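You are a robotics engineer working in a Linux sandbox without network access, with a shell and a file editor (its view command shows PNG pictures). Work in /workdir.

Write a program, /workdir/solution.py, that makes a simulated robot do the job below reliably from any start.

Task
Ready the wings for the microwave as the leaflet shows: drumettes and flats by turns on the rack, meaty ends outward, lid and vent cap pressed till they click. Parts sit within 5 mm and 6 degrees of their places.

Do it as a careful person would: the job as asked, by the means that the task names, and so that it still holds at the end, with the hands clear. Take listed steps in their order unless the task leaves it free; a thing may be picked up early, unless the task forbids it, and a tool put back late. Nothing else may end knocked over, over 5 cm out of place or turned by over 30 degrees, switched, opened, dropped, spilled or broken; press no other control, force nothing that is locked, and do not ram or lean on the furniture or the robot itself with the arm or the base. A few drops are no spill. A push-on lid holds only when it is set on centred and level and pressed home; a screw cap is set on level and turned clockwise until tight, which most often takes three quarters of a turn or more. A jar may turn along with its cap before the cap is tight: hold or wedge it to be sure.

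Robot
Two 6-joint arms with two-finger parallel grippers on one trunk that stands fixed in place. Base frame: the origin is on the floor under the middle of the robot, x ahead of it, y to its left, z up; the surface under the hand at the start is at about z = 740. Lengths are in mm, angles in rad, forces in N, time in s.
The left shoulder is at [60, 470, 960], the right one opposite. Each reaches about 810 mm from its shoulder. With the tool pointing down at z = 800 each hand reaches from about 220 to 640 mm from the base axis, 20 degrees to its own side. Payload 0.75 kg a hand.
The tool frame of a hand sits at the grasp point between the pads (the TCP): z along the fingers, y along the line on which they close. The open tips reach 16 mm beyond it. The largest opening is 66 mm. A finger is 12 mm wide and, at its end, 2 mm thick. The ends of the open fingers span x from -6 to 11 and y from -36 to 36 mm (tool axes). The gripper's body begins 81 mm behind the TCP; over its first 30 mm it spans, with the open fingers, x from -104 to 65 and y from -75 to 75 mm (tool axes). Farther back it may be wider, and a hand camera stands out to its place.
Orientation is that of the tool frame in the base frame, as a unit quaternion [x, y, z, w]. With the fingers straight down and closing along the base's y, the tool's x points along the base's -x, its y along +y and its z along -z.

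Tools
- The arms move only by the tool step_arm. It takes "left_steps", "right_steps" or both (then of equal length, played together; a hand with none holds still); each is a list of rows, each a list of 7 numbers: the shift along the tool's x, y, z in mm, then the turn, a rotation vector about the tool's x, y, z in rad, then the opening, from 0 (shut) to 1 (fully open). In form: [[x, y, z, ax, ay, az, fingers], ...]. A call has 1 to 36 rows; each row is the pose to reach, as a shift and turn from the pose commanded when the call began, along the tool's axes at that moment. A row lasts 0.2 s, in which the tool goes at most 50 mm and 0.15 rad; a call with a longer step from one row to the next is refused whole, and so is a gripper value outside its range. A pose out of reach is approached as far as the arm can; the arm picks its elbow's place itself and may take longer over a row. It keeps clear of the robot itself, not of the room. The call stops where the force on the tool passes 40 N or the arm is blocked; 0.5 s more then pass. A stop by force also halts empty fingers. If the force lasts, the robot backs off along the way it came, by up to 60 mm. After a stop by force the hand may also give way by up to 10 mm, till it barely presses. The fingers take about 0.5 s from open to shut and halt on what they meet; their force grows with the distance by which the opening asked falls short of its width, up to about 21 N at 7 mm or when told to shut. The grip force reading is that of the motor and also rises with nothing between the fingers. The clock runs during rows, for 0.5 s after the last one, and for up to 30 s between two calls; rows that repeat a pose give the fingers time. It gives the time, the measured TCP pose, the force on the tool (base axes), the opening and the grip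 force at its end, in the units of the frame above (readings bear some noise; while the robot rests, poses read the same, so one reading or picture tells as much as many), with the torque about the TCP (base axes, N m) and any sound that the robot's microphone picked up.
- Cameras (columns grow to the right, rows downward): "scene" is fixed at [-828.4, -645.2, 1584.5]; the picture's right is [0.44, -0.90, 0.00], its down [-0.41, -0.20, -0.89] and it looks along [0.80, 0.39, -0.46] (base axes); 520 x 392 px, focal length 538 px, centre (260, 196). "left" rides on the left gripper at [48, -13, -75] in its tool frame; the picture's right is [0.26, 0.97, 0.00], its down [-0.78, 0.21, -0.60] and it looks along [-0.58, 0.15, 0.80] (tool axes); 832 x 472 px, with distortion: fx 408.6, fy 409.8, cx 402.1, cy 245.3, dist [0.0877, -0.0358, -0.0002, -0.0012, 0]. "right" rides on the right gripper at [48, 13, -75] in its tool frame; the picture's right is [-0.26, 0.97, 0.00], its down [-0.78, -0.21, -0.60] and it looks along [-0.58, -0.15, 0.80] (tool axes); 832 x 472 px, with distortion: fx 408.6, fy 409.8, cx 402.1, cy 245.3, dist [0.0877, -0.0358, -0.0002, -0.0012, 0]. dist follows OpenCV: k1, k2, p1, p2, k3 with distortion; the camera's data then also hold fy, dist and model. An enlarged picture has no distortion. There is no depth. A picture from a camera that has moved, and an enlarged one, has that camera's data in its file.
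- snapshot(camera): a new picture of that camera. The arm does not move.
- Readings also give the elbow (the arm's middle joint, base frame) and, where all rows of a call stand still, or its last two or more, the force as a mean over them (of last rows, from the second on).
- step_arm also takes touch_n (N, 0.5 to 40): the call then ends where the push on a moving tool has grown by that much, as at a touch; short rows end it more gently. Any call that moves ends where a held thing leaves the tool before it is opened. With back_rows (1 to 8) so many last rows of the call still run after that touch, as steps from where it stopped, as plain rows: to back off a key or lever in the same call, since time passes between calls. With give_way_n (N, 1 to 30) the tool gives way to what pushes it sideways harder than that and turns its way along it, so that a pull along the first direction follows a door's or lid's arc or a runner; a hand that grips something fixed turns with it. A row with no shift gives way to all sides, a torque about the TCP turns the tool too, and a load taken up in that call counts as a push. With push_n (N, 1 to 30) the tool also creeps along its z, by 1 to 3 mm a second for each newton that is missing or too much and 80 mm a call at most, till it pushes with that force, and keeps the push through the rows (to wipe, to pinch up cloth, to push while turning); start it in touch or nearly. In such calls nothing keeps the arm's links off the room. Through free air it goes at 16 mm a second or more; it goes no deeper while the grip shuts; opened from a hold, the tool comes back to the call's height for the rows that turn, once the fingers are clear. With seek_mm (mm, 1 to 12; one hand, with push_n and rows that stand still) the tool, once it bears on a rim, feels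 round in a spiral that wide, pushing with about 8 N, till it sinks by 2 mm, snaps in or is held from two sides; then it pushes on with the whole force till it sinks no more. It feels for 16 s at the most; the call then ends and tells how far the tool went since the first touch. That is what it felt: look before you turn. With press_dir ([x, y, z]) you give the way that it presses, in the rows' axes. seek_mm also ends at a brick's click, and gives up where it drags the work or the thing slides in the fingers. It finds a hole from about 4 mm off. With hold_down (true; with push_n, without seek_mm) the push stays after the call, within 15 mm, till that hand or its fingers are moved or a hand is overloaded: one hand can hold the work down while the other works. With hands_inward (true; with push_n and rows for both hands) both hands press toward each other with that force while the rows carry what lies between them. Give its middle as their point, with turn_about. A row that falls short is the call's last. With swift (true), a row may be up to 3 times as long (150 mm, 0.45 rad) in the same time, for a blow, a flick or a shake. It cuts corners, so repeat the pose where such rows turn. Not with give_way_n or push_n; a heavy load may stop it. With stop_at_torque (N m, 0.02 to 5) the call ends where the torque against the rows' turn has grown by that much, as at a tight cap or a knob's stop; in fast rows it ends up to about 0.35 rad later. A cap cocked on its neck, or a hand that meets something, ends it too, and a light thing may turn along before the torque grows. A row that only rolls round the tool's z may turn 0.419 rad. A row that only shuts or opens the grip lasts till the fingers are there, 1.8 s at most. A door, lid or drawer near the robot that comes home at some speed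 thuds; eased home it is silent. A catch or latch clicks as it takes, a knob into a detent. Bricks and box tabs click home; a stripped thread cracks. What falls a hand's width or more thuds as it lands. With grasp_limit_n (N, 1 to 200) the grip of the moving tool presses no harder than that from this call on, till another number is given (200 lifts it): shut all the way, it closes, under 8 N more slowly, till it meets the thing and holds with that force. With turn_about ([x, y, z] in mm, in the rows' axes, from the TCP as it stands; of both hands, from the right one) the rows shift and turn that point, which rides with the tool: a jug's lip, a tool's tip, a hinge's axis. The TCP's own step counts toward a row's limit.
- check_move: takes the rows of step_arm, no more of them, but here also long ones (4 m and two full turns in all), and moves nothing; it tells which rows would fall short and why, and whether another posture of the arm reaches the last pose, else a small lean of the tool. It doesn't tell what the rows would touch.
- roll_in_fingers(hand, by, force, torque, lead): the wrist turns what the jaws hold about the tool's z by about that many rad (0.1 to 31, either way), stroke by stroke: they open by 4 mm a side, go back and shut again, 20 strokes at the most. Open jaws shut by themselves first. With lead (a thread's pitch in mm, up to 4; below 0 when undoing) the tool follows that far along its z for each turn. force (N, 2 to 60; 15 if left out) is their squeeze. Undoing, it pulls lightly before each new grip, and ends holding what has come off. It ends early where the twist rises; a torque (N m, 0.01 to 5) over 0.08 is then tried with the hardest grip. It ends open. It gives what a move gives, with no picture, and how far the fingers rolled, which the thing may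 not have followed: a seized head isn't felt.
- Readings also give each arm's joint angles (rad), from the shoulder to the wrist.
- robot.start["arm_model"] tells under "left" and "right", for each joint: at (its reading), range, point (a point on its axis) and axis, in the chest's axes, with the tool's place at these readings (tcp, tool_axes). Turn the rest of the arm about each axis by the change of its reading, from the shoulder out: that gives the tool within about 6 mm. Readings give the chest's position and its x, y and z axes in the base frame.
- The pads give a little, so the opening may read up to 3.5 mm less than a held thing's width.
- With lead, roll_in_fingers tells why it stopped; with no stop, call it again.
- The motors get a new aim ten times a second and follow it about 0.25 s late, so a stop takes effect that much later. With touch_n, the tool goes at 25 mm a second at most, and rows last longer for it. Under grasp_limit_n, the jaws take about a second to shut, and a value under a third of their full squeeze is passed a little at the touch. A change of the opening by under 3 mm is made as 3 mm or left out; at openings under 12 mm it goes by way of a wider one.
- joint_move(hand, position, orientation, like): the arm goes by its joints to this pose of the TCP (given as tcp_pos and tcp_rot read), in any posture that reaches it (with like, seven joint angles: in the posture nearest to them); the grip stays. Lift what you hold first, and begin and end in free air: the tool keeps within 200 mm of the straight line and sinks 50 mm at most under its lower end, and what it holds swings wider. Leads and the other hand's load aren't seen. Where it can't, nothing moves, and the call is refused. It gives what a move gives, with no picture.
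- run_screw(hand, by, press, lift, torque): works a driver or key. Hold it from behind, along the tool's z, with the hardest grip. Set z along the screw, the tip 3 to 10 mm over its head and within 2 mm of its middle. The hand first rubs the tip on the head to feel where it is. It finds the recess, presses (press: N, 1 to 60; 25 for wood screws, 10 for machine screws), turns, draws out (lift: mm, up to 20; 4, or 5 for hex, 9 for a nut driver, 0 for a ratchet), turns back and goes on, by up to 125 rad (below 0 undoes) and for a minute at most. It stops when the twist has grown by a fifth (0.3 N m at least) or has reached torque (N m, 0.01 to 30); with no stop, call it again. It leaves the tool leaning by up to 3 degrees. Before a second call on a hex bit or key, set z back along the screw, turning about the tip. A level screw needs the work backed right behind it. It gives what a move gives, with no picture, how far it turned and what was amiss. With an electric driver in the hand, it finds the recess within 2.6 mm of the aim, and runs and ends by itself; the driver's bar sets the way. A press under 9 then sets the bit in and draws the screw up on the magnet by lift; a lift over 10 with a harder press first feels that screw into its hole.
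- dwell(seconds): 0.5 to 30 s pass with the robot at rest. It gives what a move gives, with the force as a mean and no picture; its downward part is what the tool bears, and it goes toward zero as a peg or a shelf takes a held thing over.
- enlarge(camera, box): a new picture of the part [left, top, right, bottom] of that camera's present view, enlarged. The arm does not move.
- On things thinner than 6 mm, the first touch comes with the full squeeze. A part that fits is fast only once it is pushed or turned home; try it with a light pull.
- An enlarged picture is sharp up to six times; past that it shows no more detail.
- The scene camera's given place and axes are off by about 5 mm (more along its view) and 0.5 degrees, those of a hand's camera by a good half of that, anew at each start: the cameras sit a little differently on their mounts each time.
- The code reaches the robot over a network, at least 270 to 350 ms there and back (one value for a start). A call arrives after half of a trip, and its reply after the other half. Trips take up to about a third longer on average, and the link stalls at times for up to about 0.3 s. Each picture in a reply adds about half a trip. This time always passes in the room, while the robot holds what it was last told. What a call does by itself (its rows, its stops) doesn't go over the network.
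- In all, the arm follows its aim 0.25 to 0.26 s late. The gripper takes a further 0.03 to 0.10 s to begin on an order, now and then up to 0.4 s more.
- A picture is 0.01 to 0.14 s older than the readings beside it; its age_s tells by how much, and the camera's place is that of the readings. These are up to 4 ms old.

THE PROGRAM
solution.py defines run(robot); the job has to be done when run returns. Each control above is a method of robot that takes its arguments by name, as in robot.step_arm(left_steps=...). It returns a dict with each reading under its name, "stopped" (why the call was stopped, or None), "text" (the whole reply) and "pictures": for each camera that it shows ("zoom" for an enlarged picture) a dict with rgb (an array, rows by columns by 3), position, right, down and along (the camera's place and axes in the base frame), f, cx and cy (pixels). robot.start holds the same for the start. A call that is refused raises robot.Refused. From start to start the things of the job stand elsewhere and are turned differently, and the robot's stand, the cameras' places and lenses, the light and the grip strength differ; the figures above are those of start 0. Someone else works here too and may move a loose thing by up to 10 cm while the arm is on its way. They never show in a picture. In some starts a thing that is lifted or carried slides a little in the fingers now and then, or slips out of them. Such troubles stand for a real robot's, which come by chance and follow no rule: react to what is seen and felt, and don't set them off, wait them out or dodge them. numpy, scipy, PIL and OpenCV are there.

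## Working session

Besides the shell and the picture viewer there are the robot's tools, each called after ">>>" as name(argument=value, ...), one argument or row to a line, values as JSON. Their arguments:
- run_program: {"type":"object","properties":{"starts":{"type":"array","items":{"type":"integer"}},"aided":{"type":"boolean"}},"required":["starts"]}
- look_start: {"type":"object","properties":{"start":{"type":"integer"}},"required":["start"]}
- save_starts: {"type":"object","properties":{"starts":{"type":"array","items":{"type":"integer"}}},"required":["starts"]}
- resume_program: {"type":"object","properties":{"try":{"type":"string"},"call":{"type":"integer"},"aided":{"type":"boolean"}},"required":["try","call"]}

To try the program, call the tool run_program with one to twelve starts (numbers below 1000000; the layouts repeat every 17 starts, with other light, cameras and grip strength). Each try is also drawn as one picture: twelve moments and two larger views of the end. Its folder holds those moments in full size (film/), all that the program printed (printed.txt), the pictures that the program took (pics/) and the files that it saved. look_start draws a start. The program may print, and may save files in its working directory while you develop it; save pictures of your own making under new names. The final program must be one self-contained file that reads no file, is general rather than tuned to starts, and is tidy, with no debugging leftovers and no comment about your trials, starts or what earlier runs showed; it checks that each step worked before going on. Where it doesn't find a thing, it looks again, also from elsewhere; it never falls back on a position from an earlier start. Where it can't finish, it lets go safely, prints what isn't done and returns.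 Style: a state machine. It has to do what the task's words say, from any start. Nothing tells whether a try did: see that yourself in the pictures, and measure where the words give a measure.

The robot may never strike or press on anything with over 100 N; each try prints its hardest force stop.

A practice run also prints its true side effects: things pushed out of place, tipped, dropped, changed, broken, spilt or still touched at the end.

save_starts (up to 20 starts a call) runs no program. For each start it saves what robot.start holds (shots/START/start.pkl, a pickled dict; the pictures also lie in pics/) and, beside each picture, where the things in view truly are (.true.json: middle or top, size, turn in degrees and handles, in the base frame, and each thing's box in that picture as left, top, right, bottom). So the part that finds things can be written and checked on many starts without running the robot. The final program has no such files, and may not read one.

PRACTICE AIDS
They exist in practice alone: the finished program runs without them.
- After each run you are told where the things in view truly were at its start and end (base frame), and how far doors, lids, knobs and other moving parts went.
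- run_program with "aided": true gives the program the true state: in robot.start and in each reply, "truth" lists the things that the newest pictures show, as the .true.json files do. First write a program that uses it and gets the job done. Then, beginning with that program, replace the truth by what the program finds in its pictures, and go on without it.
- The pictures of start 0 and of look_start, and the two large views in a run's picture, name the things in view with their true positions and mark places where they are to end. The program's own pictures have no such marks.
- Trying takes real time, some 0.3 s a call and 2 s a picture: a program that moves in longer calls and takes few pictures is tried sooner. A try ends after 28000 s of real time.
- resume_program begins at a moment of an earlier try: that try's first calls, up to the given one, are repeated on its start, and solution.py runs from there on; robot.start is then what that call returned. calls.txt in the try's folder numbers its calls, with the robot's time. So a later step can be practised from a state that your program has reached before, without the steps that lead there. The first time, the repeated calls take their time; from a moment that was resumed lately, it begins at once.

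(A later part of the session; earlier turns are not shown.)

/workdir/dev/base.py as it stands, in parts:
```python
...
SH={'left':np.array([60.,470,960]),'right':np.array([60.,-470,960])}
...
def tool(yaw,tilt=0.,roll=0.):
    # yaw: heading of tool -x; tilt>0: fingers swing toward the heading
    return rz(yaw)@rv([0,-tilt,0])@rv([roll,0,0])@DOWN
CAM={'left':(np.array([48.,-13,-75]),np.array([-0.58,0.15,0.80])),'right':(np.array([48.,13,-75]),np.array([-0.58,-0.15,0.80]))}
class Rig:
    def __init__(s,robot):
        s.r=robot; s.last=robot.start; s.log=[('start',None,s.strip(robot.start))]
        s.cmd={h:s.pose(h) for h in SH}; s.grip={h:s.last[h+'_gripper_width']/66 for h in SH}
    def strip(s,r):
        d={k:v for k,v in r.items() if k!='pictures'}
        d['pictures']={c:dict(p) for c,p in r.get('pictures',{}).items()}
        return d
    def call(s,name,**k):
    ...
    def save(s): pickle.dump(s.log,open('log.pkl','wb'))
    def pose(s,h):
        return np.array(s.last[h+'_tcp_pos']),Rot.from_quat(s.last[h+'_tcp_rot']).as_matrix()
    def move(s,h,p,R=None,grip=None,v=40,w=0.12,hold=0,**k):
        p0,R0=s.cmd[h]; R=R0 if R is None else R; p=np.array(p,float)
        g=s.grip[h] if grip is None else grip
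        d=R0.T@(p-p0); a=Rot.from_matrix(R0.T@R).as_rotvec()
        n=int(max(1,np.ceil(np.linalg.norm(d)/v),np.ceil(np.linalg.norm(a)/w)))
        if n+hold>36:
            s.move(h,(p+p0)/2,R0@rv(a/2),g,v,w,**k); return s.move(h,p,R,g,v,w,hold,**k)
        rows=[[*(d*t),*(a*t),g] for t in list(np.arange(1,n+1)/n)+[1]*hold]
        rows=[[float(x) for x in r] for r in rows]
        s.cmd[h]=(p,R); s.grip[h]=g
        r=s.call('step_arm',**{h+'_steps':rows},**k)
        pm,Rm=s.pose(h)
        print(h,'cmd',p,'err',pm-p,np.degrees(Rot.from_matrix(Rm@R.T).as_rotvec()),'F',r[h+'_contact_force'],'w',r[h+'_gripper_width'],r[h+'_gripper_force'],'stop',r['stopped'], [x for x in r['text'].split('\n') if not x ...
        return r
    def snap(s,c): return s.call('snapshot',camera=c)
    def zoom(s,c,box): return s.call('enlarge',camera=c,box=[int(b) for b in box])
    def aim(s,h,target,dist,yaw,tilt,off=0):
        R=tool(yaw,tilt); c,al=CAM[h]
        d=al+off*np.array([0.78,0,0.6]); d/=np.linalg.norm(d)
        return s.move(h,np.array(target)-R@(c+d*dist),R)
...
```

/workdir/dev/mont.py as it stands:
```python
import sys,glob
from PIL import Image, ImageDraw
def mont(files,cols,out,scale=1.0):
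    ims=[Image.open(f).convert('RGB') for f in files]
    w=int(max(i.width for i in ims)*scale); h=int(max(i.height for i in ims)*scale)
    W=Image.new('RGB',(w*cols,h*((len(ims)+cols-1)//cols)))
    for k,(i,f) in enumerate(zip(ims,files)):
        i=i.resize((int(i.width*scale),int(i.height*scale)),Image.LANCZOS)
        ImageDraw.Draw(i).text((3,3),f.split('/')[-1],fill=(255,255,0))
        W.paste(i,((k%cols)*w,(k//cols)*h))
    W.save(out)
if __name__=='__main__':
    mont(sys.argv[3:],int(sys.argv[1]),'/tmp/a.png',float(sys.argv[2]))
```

View /tmp/a.png

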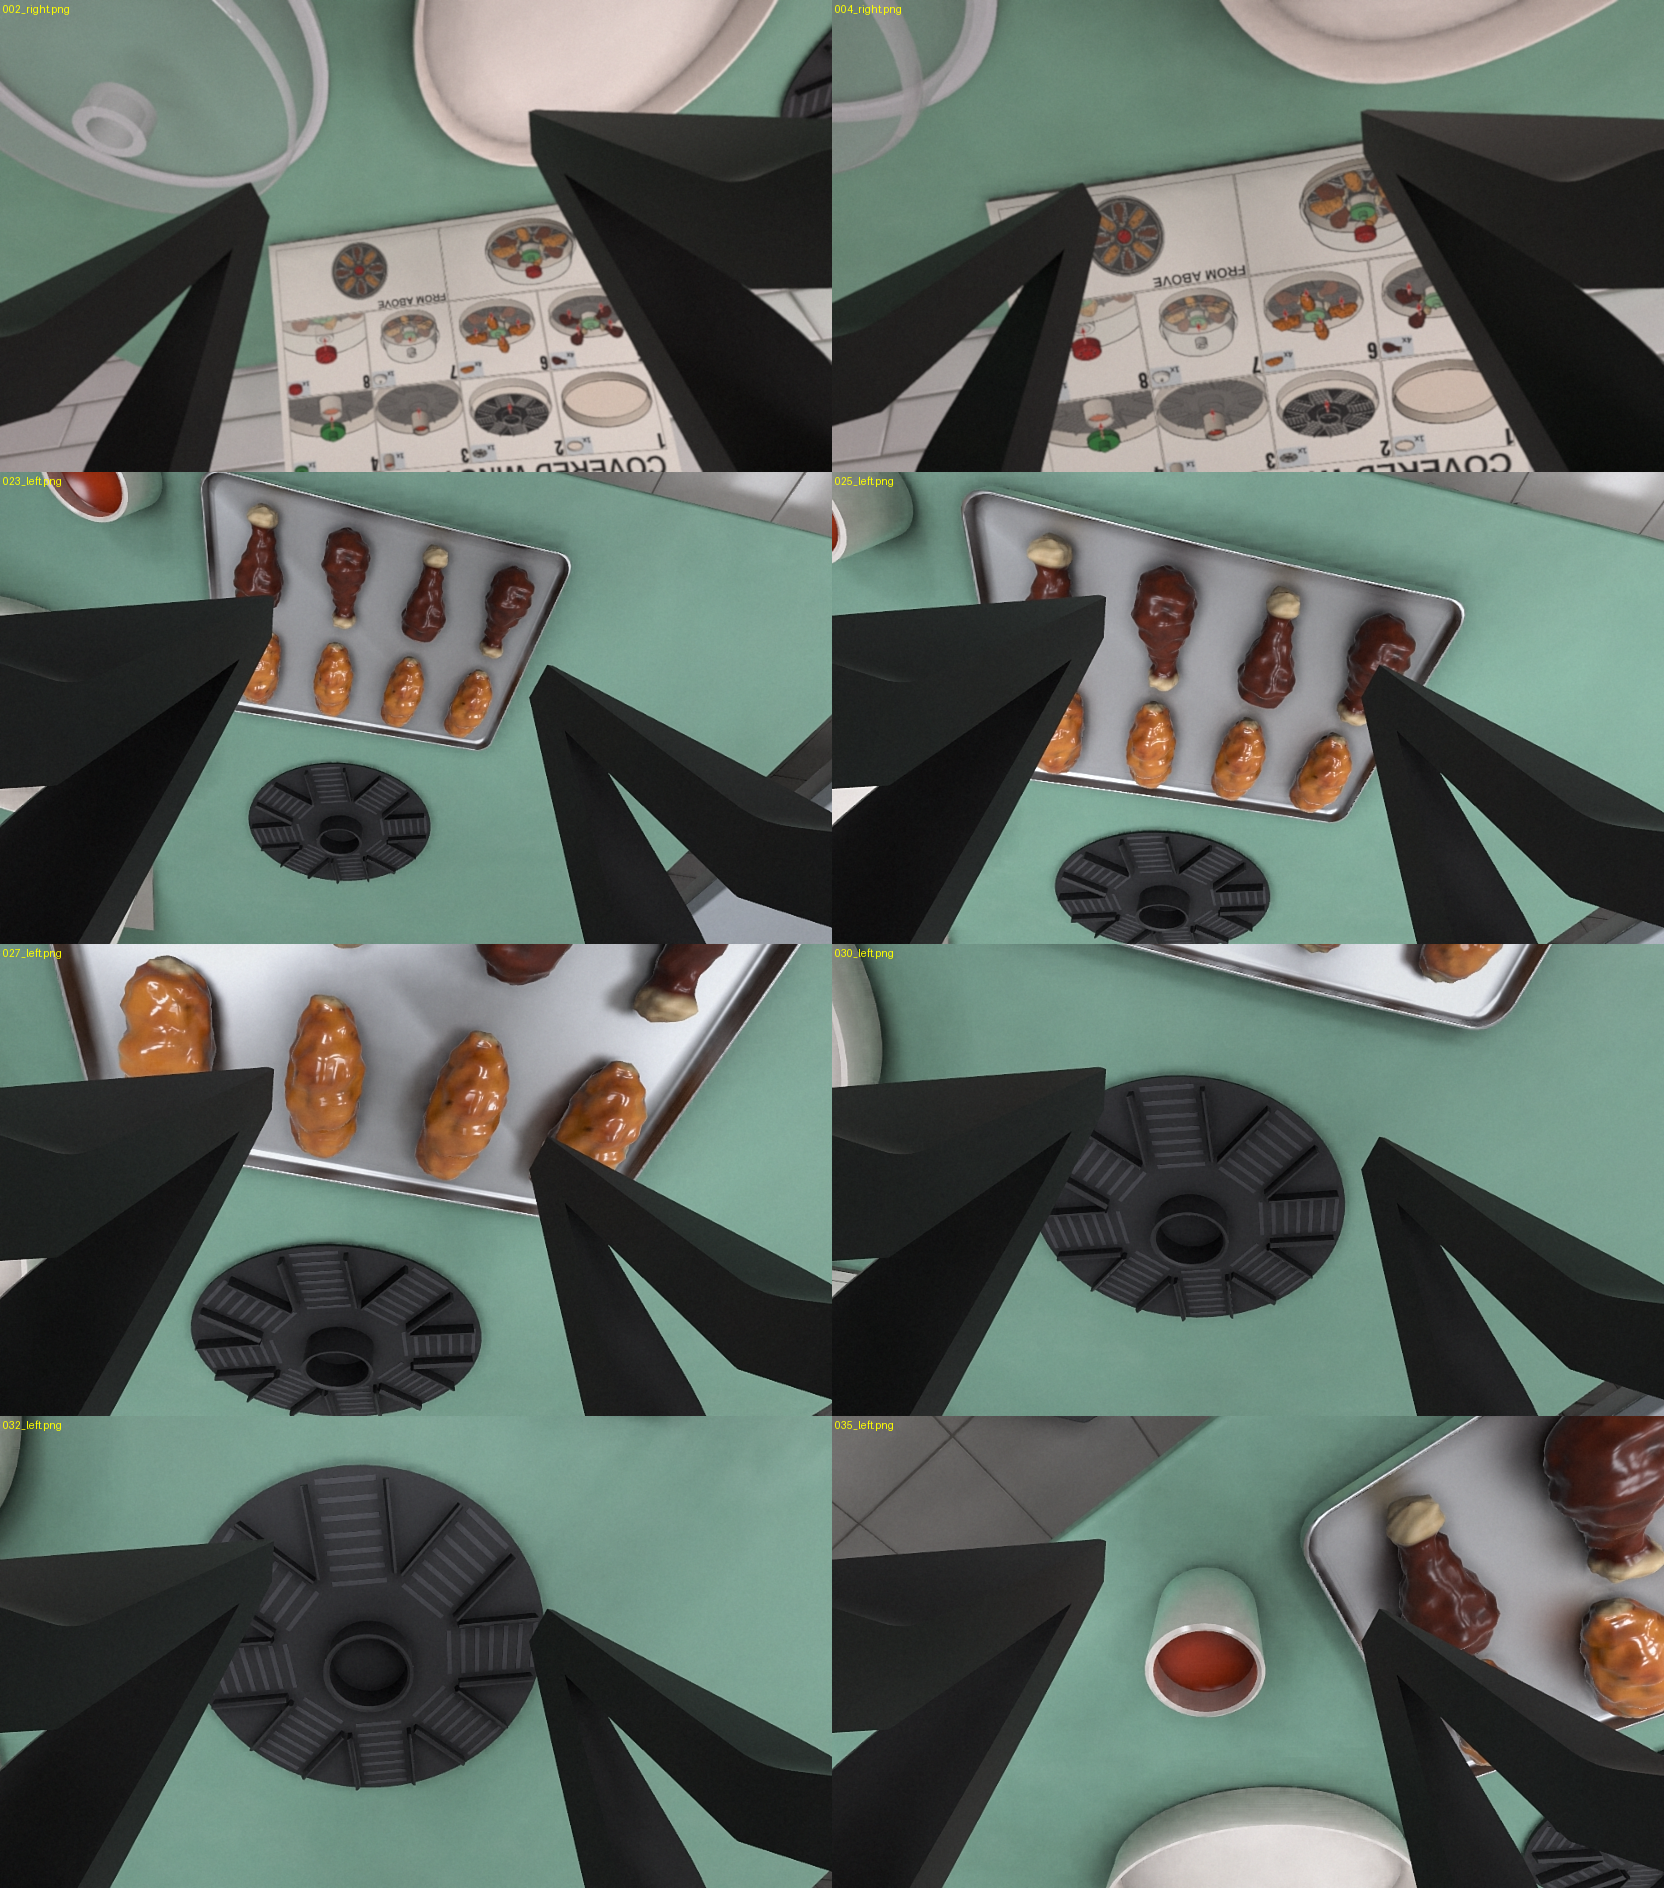

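```bash
cd /workdir/dev && cat > vis0.py <<'E'
import numpy as np, pickle, json, cv2
from scipy.spatial.transform import Rotation as Rot
np.set_printoptions(precision=2, suppress=True, linewidth=170)
class View:
    def __init__(s,p):
        s.rgb=p['rgb']; s.pos=np.array(p['position'],float)
        M=np.array([p['right'],p['down'],p['along']],float).T
        u,_,vt=np.linalg.svd(M); s.R=u@vt
        s.fx=p['f']; s.fy=p.get('fy',p['f']); s.cx=p['cx']; s.cy=p['cy']
        s.dist=np.array(p.get('dist',[0]*5),float)
        s.h,s.w=s.rgb.shape[:2]
    def proj(s,P,R=None,pos=None):
        R=s.R if R is None else R; pos=s.pos if pos is None else pos
        c=(np.asarray(P,float)-pos)@R
        z=np.maximum(c[...,2],1e-3); x=c[...,0]/z; y=c[...,1]/z
        r2=np.minimum(x*x+y*y,2.2); k1,k2,p1,p2,k3=s.dist
        k=1+r2*(k1+r2*(k2+r2*k3))
        return np.stack([s.fx*(x*k+2*p1*x*y+p2*(r2+2*x*x))+s.cx-.5, s.fy*(y*k+p1*(r2+2*y*y)+2*p2*x*y)+s.cy-.5],-1)
    def ray(s,uv):
        uv=np.asarray(uv,float).reshape(-1,1,2)+.5
        n=cv2.undistortPoints(uv,np.array([[s.fx,0,s.cx],[0,s.fy,s.cy],[0,0,1]]),s.dist).reshape(-1,2)
        return np.c_[n,np.ones(len(n))]@s.R.T
    def onz(s,uv,z):
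        d=s.ray(uv); return s.pos+d*((z-s.pos[2])/d[:,2])[:,None]
def circ(c,r,z,n=120):
    a=np.linspace(0,2*np.pi,n,endpoint=False)
    return np.c_[c[0]+r*np.cos(a),c[1]+r*np.sin(a),np.full(n,z)]
def draw(im,uv,col=(255,0,255),s=1):
    for u in uv:
        if 0<=u[0]<im.shape[1]/s and 0<=u[1]<im.shape[0]/s: cv2.circle(im,(int(round((u[0]+.5)*s-.5)),int(round((u[1]+.5)*s-.5))),1,col,-1)
E
cat > o1.py <<'E'
from vis0 import *
from PIL import Image
L=pickle.load(open('../runs/004_start0/log.pkl','rb'))
T={t['name']:t for t in L[0][2]['truth']}
out=[]
for n,k,r in L:
    for c,p in r['pictures'].items():
        if n not in('snapshot','start'): continue
        v=View(p); im=v.rgb.copy()
        for nm,rr,z in [('round baking dish',123,770),('crisping rack',112,744),('crisping rack',28,764),('sauce pot',23,788),('splash cover',128.5,740),('splash cover',18,834),('vent cap',23,757),('sauce pot lid',26.5,751)]:
            draw(im,v.proj(circ(T[nm]['centre'],rr,z)))
        out.append(im)
print(len(out))
sel=[0,1,2,3,5,10,11,13,15,16]
W=Image.new('RGB',(832*2,472*5))
for i,j in enumerate(sel): W.paste(Image.fromarray(out[j]),((i%2)*832,(i//2)*472))
W.resize((1248,1770)).save('/tmp/a.png')
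E
python3 o1.py
```

```text
17
```

View /tmp/a.png

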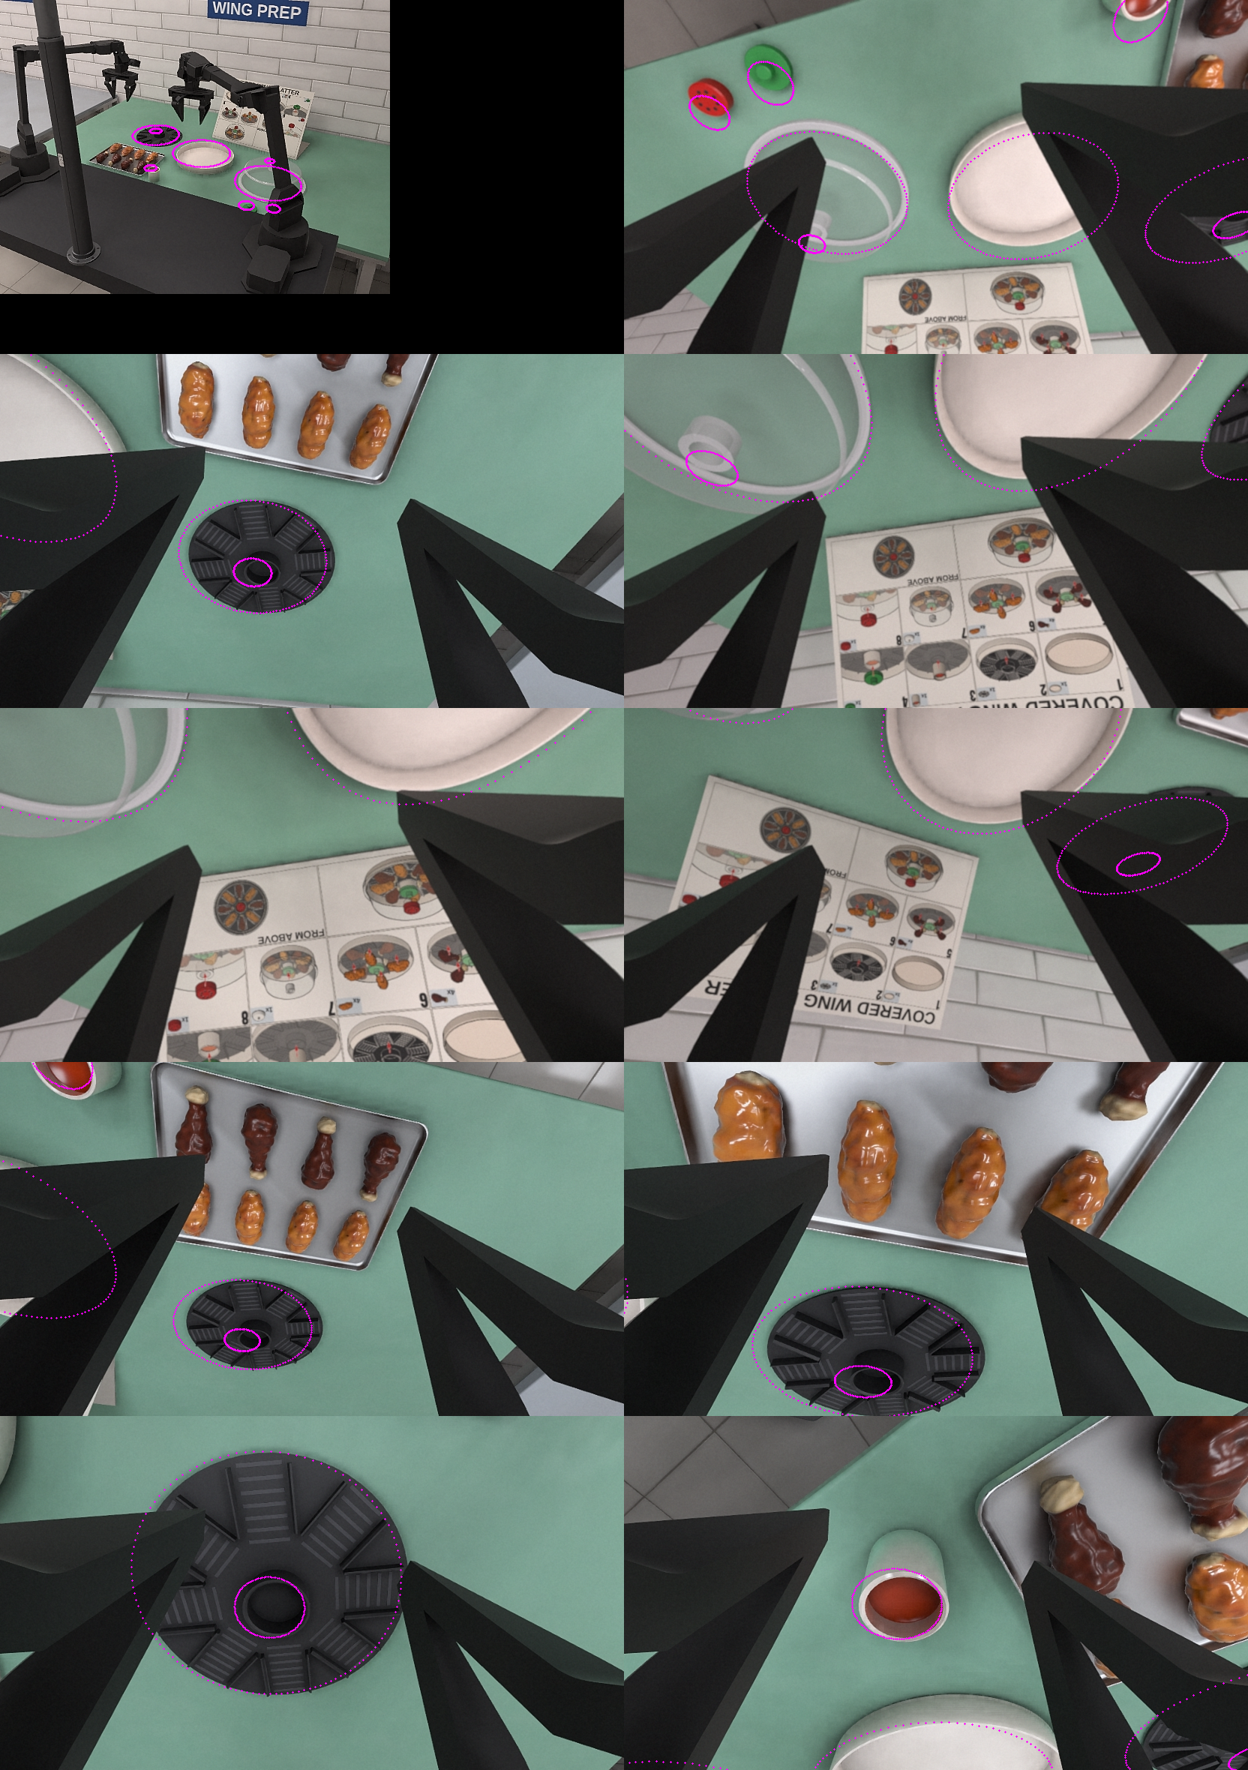

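```bash
cd /workdir/dev && python3 - <<'E'
s=open('base.py').read()
s=s.replace('''        pm,Rm=s.pose(h)
''','''        pm,Rm=s.pose(h)
        if r['stopped'] or 'out of reach' in r['text']: s.cmd[h]=(pm,Rm)
''')
s=s.replace('''        g=s.grip[h] if grip is None else grip
''','''        g=s.grip[h] if grip is None else grip
        if reach(h,p,R)>600: print('UNREACHABLE',h,p,reach(h,p,R)); return None
''')
s=s.replace('''class Rig:''','''def reach(h,p,R): return np.linalg.norm(np.array(p)-199.8*R[:,2]-SH[h])
class Rig:''')
s=s.replace("'left joints','right joints'","'left joints','right joints','stops so'")
s+='''
def zoomon(g,h,P,half):
    r=g.snap(h); p=r['pictures'][h]
    c=np.array([p['right'],p['down'],p['along']])@(np.array(P)-p['position'])
    u=p['cx']+p['f']*c[0]/c[2]; v=p['cy']+p['f']*c[1]/c[2]; hh=half*p['f']/c[2]
    return g.zoom(h,[max(0,u-hh*1.76),max(0,v-hh),min(832,u+hh*1.76),min(472,v+hh)])
'''
open('base.py','w').write(s)
E
cat > t2.py <<'E'
def run(robot):
    g=Rig(robot)
    D=np.radians
    T={t['name']:np.array(t['centre']) for t in robot.start['truth']}
    try:
        g.move('right',[350,-100,1050],tool(0,0))
        # rack
        P=T['crisping rack']*[1,1,0]+[0,0,744]
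        for yaw,tilt,dist in [(0,-25,330),(-20,-10,300),(0,15,300),(-80,0,300),(60,0,300)]:
            if g.aim('left',P,dist,D(yaw),D(tilt),-0.0): zoomon(g,'left',P,135); zoomon(g,'left',P,60)
        g.move('left',[360,320,1000],tool(0,0))
        P=np.array([364,290,760.])
        for yaw,tilt,dist in [(0,-36,260),(0,0,240),(-90,-36,260),(-90,10,230)]:
            if g.aim('left',P,dist,D(yaw),D(tilt)): zoomon(g,'left',P,55)
        P=np.array([272,296,762.])
        for yaw,tilt,dist in [(0,-36,260),(-90,10,230)]:
            if g.aim('left',P,dist,D(yaw),D(tilt)): zoomon(g,'left',P,55)
        g.move('left',[300,400,1000],tool(0,0))
        for nm,half,dist in [('sauce pot',45,230),('vent cap',40,230),('sauce pot lid',40,230)]:
            P=T[nm]
            for yaw,tilt in [(0,-20),(0,25)]:
                if g.aim('right',P,dist+(60 if tilt>0 else 0),D(yaw),D(tilt)): zoomon(g,'right',P,half)
                g.move('right',g.cmd['right'][0]*[1,1,0]+[0,0,950])
        P=T['splash cover']
        for yaw,tilt,dist in [(0,-25,400),(0,20,400)]:
            if g.aim('right',P,dist,D(yaw),D(tilt)): zoomon(g,'right',P,150); zoomon(g,'right',P+[0,0,40],50);  zoomon(g,'right',P+[-120,0,-40],50)
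        P=T['round baking dish']
        g.move('right',[350,-200,1000],tool(0,0))
        for yaw,tilt,dist in [(45,-5,380),(45,25,400)]:
            if g.aim('right',P,dist,D(yaw),D(tilt)): zoomon(g,'right',P,150); zoomon(g,'right',P+[-85,-85,0],50)
    finally:
        g.save()
E
cat base.py t2.py > ../solution.py
```

```text
(no output)
```

>>> run_program(
  starts=[16],
  aided=true,
)

```text
start 16: the program ran to its end; ended at 94 s after 83 calls; force stops 0; side effects: none; picture: runs/005_start16/film.png
truly, at the start (base frame, mm): round baking dish middle [540.0, -3.0, 755.0], turned -85.0 degrees; crisping rack middle [558.0, 290.0, 752.0], turned -90.0 degrees; barbecue drumette middle [281.0, 424.0, 762.0], turned 0.0 degrees; honey wing flat middle [369.0, 353.0, 760.0], turned -7.0 degrees; barbecue drumette middle [266.0, 233.0, 762.0], turned 174.0 degrees; honey wing flat middle [364.0, 290.0, 760.0], turned -2.0 degrees; barbecue drumette middle [275.0, 361.0, 762.0], turned 179.0 degrees; honey wing flat middle [374.0, 417.0, 760.0], turned -9.0 degrees; barbecue drumette middle [272.0, 296.0, 762.0], turned 1.0 degrees; honey wing flat middle [360.0, 225.0, 760.0], turned 172.0 degrees; sauce pot middle [465.0, -217.0, 764.0], turned 105.0 degrees; splash cover middle [550.0, -419.0, 787.0], turned -100.0 degrees; sauce pot lid middle [344.0, -90.0, 751.0], turned 134.0 degrees; vent cap middle [304.0, -299.0, 748.0], turned 19.0 degrees; wing pan middle [320.0, 325.0, 747.0], turned -94.0 degrees
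truly, at the end (base frame, mm): round baking dish middle [540.0, -3.0, 755.0], turned -85.0 degrees; crisping rack middle [558.0, 290.0, 752.0], turned -90.0 degrees; barbecue drumette middle [281.0, 424.0, 762.0], turned 0.0 degrees; honey wing flat middle [369.0, 353.0, 760.0], turned -7.0 degrees; barbecue drumette middle [266.0, 233.0, 762.0], turned 174.0 degrees; honey wing flat middle [364.0, 290.0, 760.0], turned -2.0 degrees; barbecue drumette middle [275.0, 361.0, 762.0], turned 179.0 degrees; honey wing flat middle [374.0, 417.0, 760.0], turned -9.0 degrees; barbecue drumette middle [272.0, 296.0, 762.0], turned 1.0 degrees; honey wing flat middle [360.0, 225.0, 760.0], turned 172.0 degrees; sauce pot middle [465.0, -217.0, 764.0], turned 105.0 degrees; splash cover middle [550.0, -419.0, 787.0], turned -100.0 degrees; sauce pot lid middle [344.0, -90.0, 751.0], turned 134.0 degrees; vent cap middle [304.0, -299.0, 748.0], turned 19.0 degrees; wing pan middle [320.0, 325.0, 747.0], turned -94.0 degrees
md [ 289.57 -186.48  855.57] err [-0.37  1.38  0.83] [ 0.3   0.29 -0.29] F [3.0, 6.5, -1.3] w 66.0 0.0 stop None ['head pan, tilt: [-0.171, 0.913]']
right cmd [ 289.57 -186.48  950.  ] err [-3.07 -5.22 -6.6 ] [-0.45  0.29 -0.1 ] F [-0.1, -0.5, -5.2] w 66.0 0.0 stop None ['head pan, tilt: [-0.171, 0.913]']
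right cmd [ 261.   -277.48  879.76] err [0.7  3.38 6.04] [ 1.19 -1.36  0.14] F [0.6, 1.6, 2.5] w 66.0 0.1 stop None ['head pan, tilt: [-0.171, 0.913]']
right cmd [ 261.   -277.48  950.  ] err [-4.    0.18 -4.4 ] [0.33 0.62 0.52] F [0.2, -0.1, -4.4] w 66.0 0.1 stop None ['head pan, tilt: [-0.171, 0.913]']
right cmd [ 128.57 -268.48  839.57] err [19.83  1.18 17.83] [ 1.58  4.96 -0.24] F [1.9, 1.2, 2.0] w 66.0 0.0 stop None ["right hand out of reach, approached as far as the arm can: row 7 (row 7: the arm would meet the robot's body; short by 23.0 mm and 0.105 rad)", 'head pan, tilt: [-0.171, 0.913]']
right cmd [ 148.4 -267.3  950. ] err [-1.2 -4.2 -8.6] [-1.37  0.01 -0.13] F [0.2, -0.1, -5.1] w 66.0 0.1 stop None ['head pan, tilt: [-0.171, 0.913]']
right cmd [301.   -68.48 882.76] err [-8.1  -3.72 -5.86] [-1.45  0.17  0.37] F [-6.7, -8.2, -0.6] w 66.0 0.0 stop None ['head pan, tilt: [-0.171, 0.913]']
right cmd [301.   -68.48 950.  ] err [ -7.6   -1.92 -20.1 ] [-2.29  1.45  0.87] F [-0.7, 0.0, -4.8] w 66.0 0.1 stop None ['head pan, tilt: [-0.171, 0.913]']
right cmd [168.57 -59.48 842.57] err [11.33 -0.02  9.53] [-0.63  5.08  0.21] F [1.4, 2.0, 3.9] w 66.0 0.1 stop None ["right hand out of reach, approached as far as the arm can: row 7 (row 7: the arm would meet the robot's body; short by 18.0 mm and 0.087 rad)", 'head pan, tilt: [-0.171, 0.913]']
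right cmd [179.9 -59.5 950. ] err [ -0.1  -5.3 -14.1] [-1.77 -0.    0.15] F [0.2, -0.4, -4.2] w 66.0 0.1 stop None ['head pan, tilt: [-0.171, 0.913]']
UNREACHABLE right [ 486.74 -371.97 1087.02] 604.8474041055781
right cmd [ 293.12 -371.97  954.41] err [-1.62  0.17 -2.81] [0.09 0.08 0.13] F [5.0, 3.5, 2.2] w 66.0 0.0 stop None ['head pan, tilt: [-0.171, 0.913]']
right cmd [ 350. -200. 1000.] err [-3.3 -6.7 -5. ] [-0.23  0.34  0.11] F [-5.5, -5.8, -3.3] w 66.0 0.0 stop None ['head pan, tilt: [-0.171, 0.913]']
right cmd [401.46 -79.27 998.33] err [ 0.14 -3.83 -6.43] [-0.51  0.49 -0.4 ] F [-10.3, -11.9, -4.7] w 66.0 0.1 stop None ['head pan, tilt: [-0.171, 0.913]']
right cmd [ 315.48 -161.01  899.39] err [ 1.12 -1.39 -6.09] [-0.81  1.05  0.1 ] F [6.2, 5.3, -1.5] w 66.0 0.0 stop None ['head pan, tilt: [-0.171, 0.913]']
```

```bash
cd /workdir && d=$(ls -d runs/*_start16|tail -1); grep UNREACH $d/printed.txt; ls $d/pics/*zoom.png | wc -l; python3 dev/mont.py 2 1 $(ls $d/pics/*zoom.png | head -8)
```

```text
UNREACHABLE left [507.88 253.47 976.07] 607.5464407108245
UNREACHABLE right [ 486.74 -371.97 1087.02] 604.8474041055781
27
```

View /tmp/a.png

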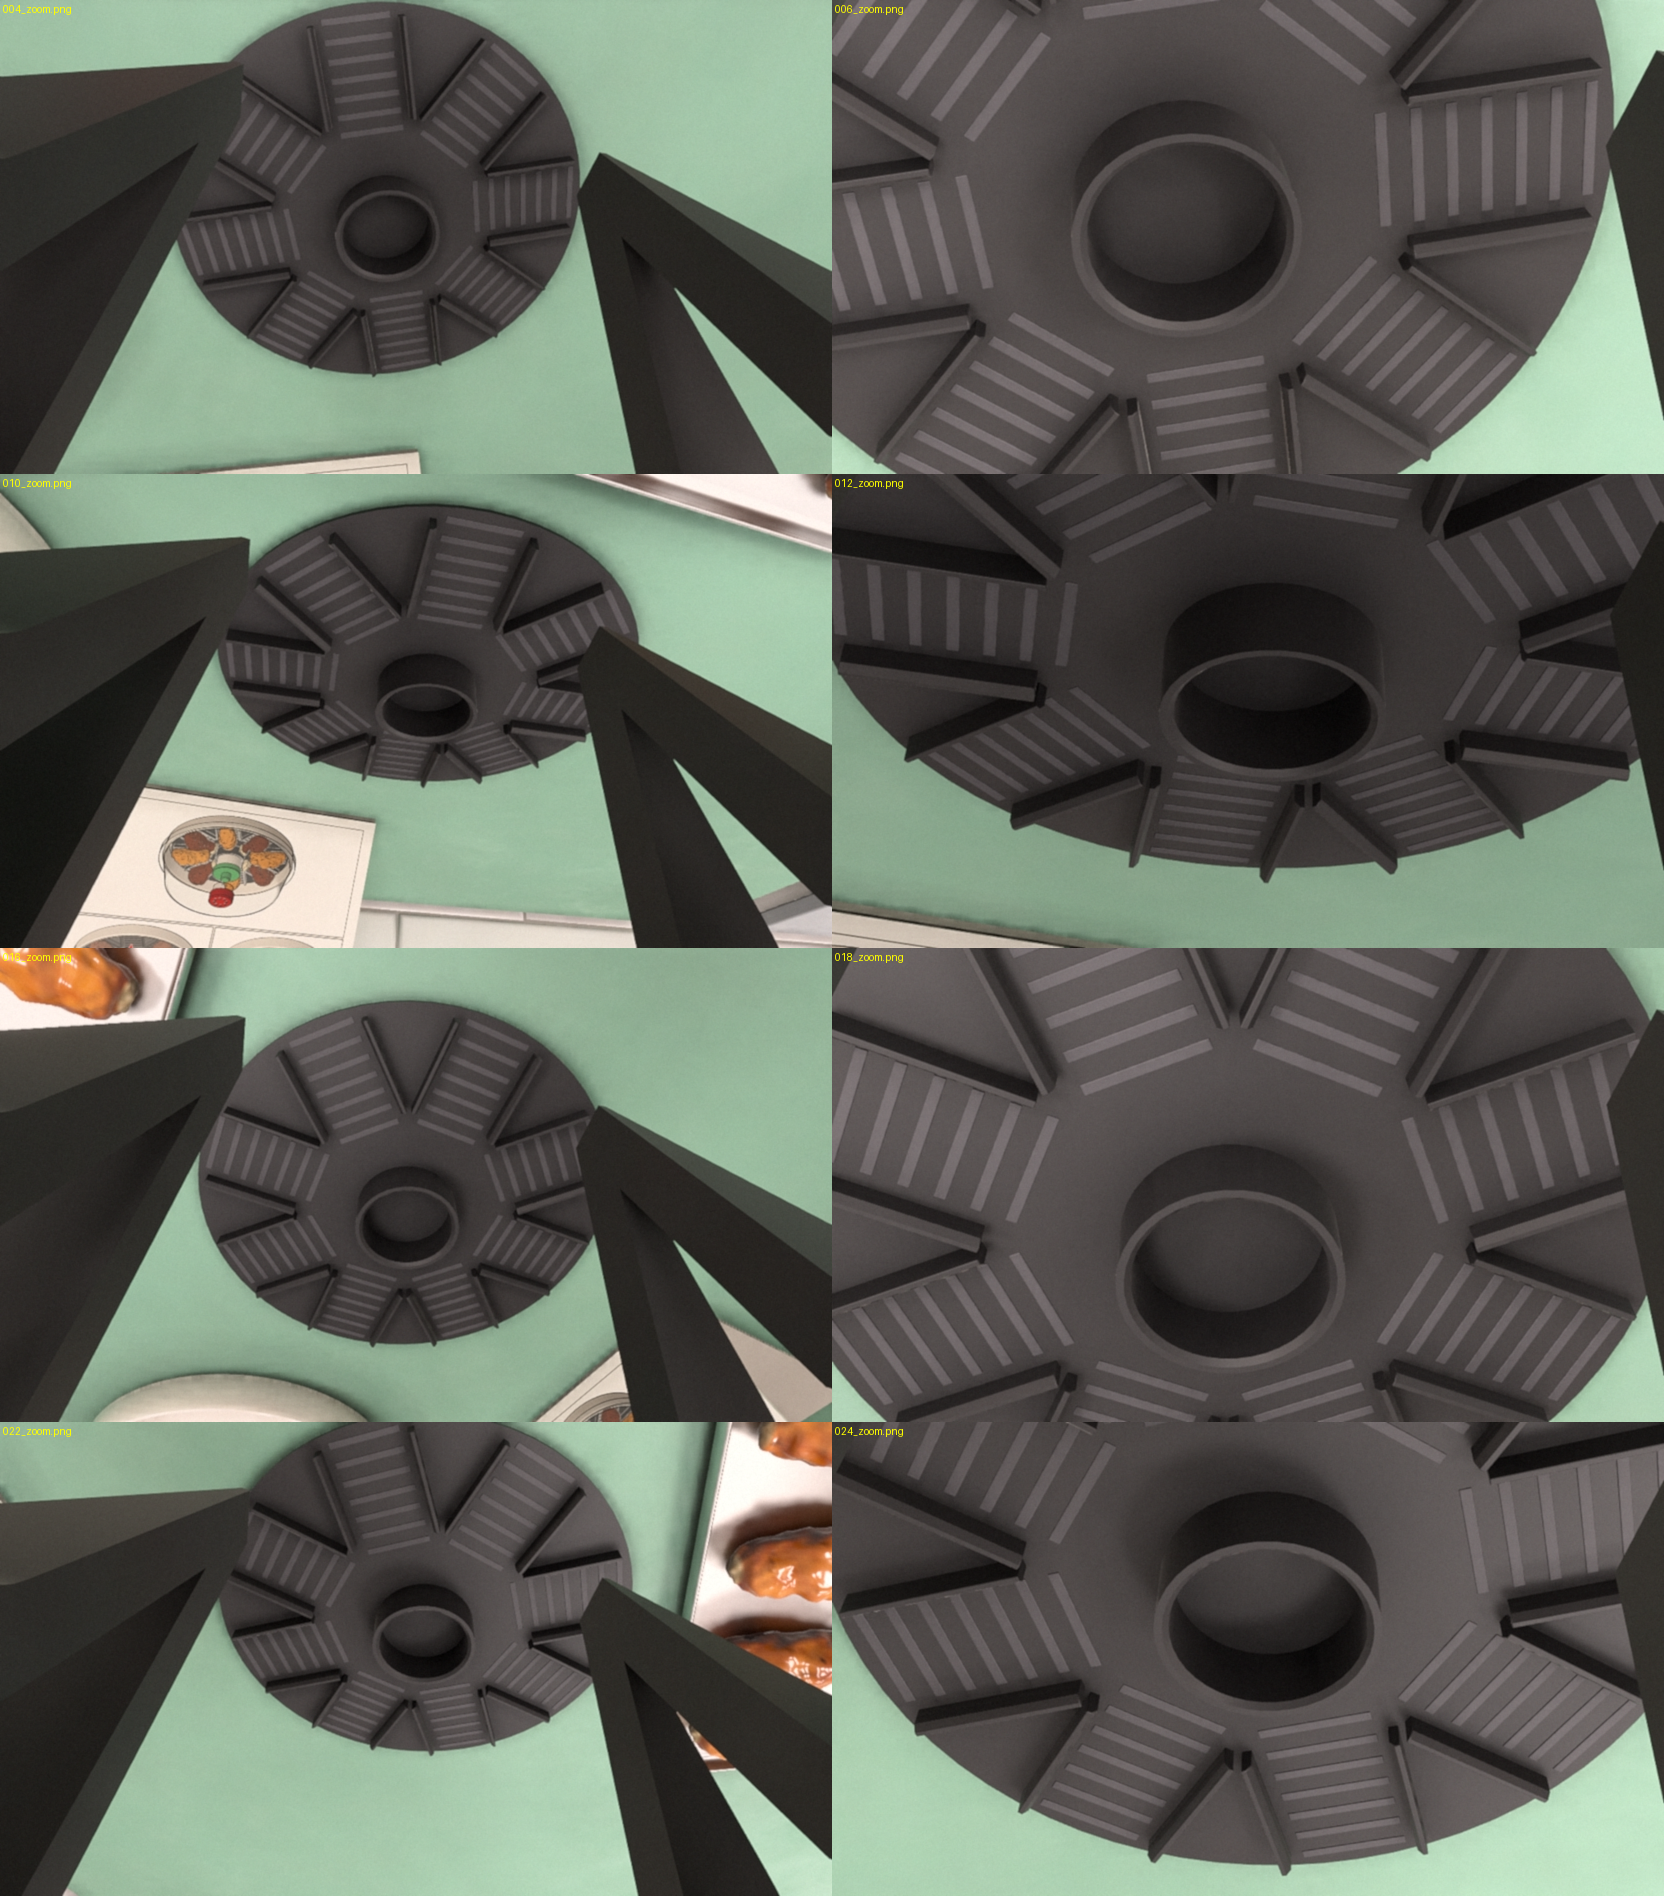

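```bash
cd /workdir && d=$(ls -d runs/*_start16|tail -1); python3 dev/mont.py 2 1 $(ls $d/pics/*zoom.png | sed -n 9,14p); cp /tmp/a.png /tmp/b.png;  python3 dev/mont.py 3 0.8 $(ls $d/pics/*zoom.png | sed -n 15,27p)
```

```text
(no output)
```

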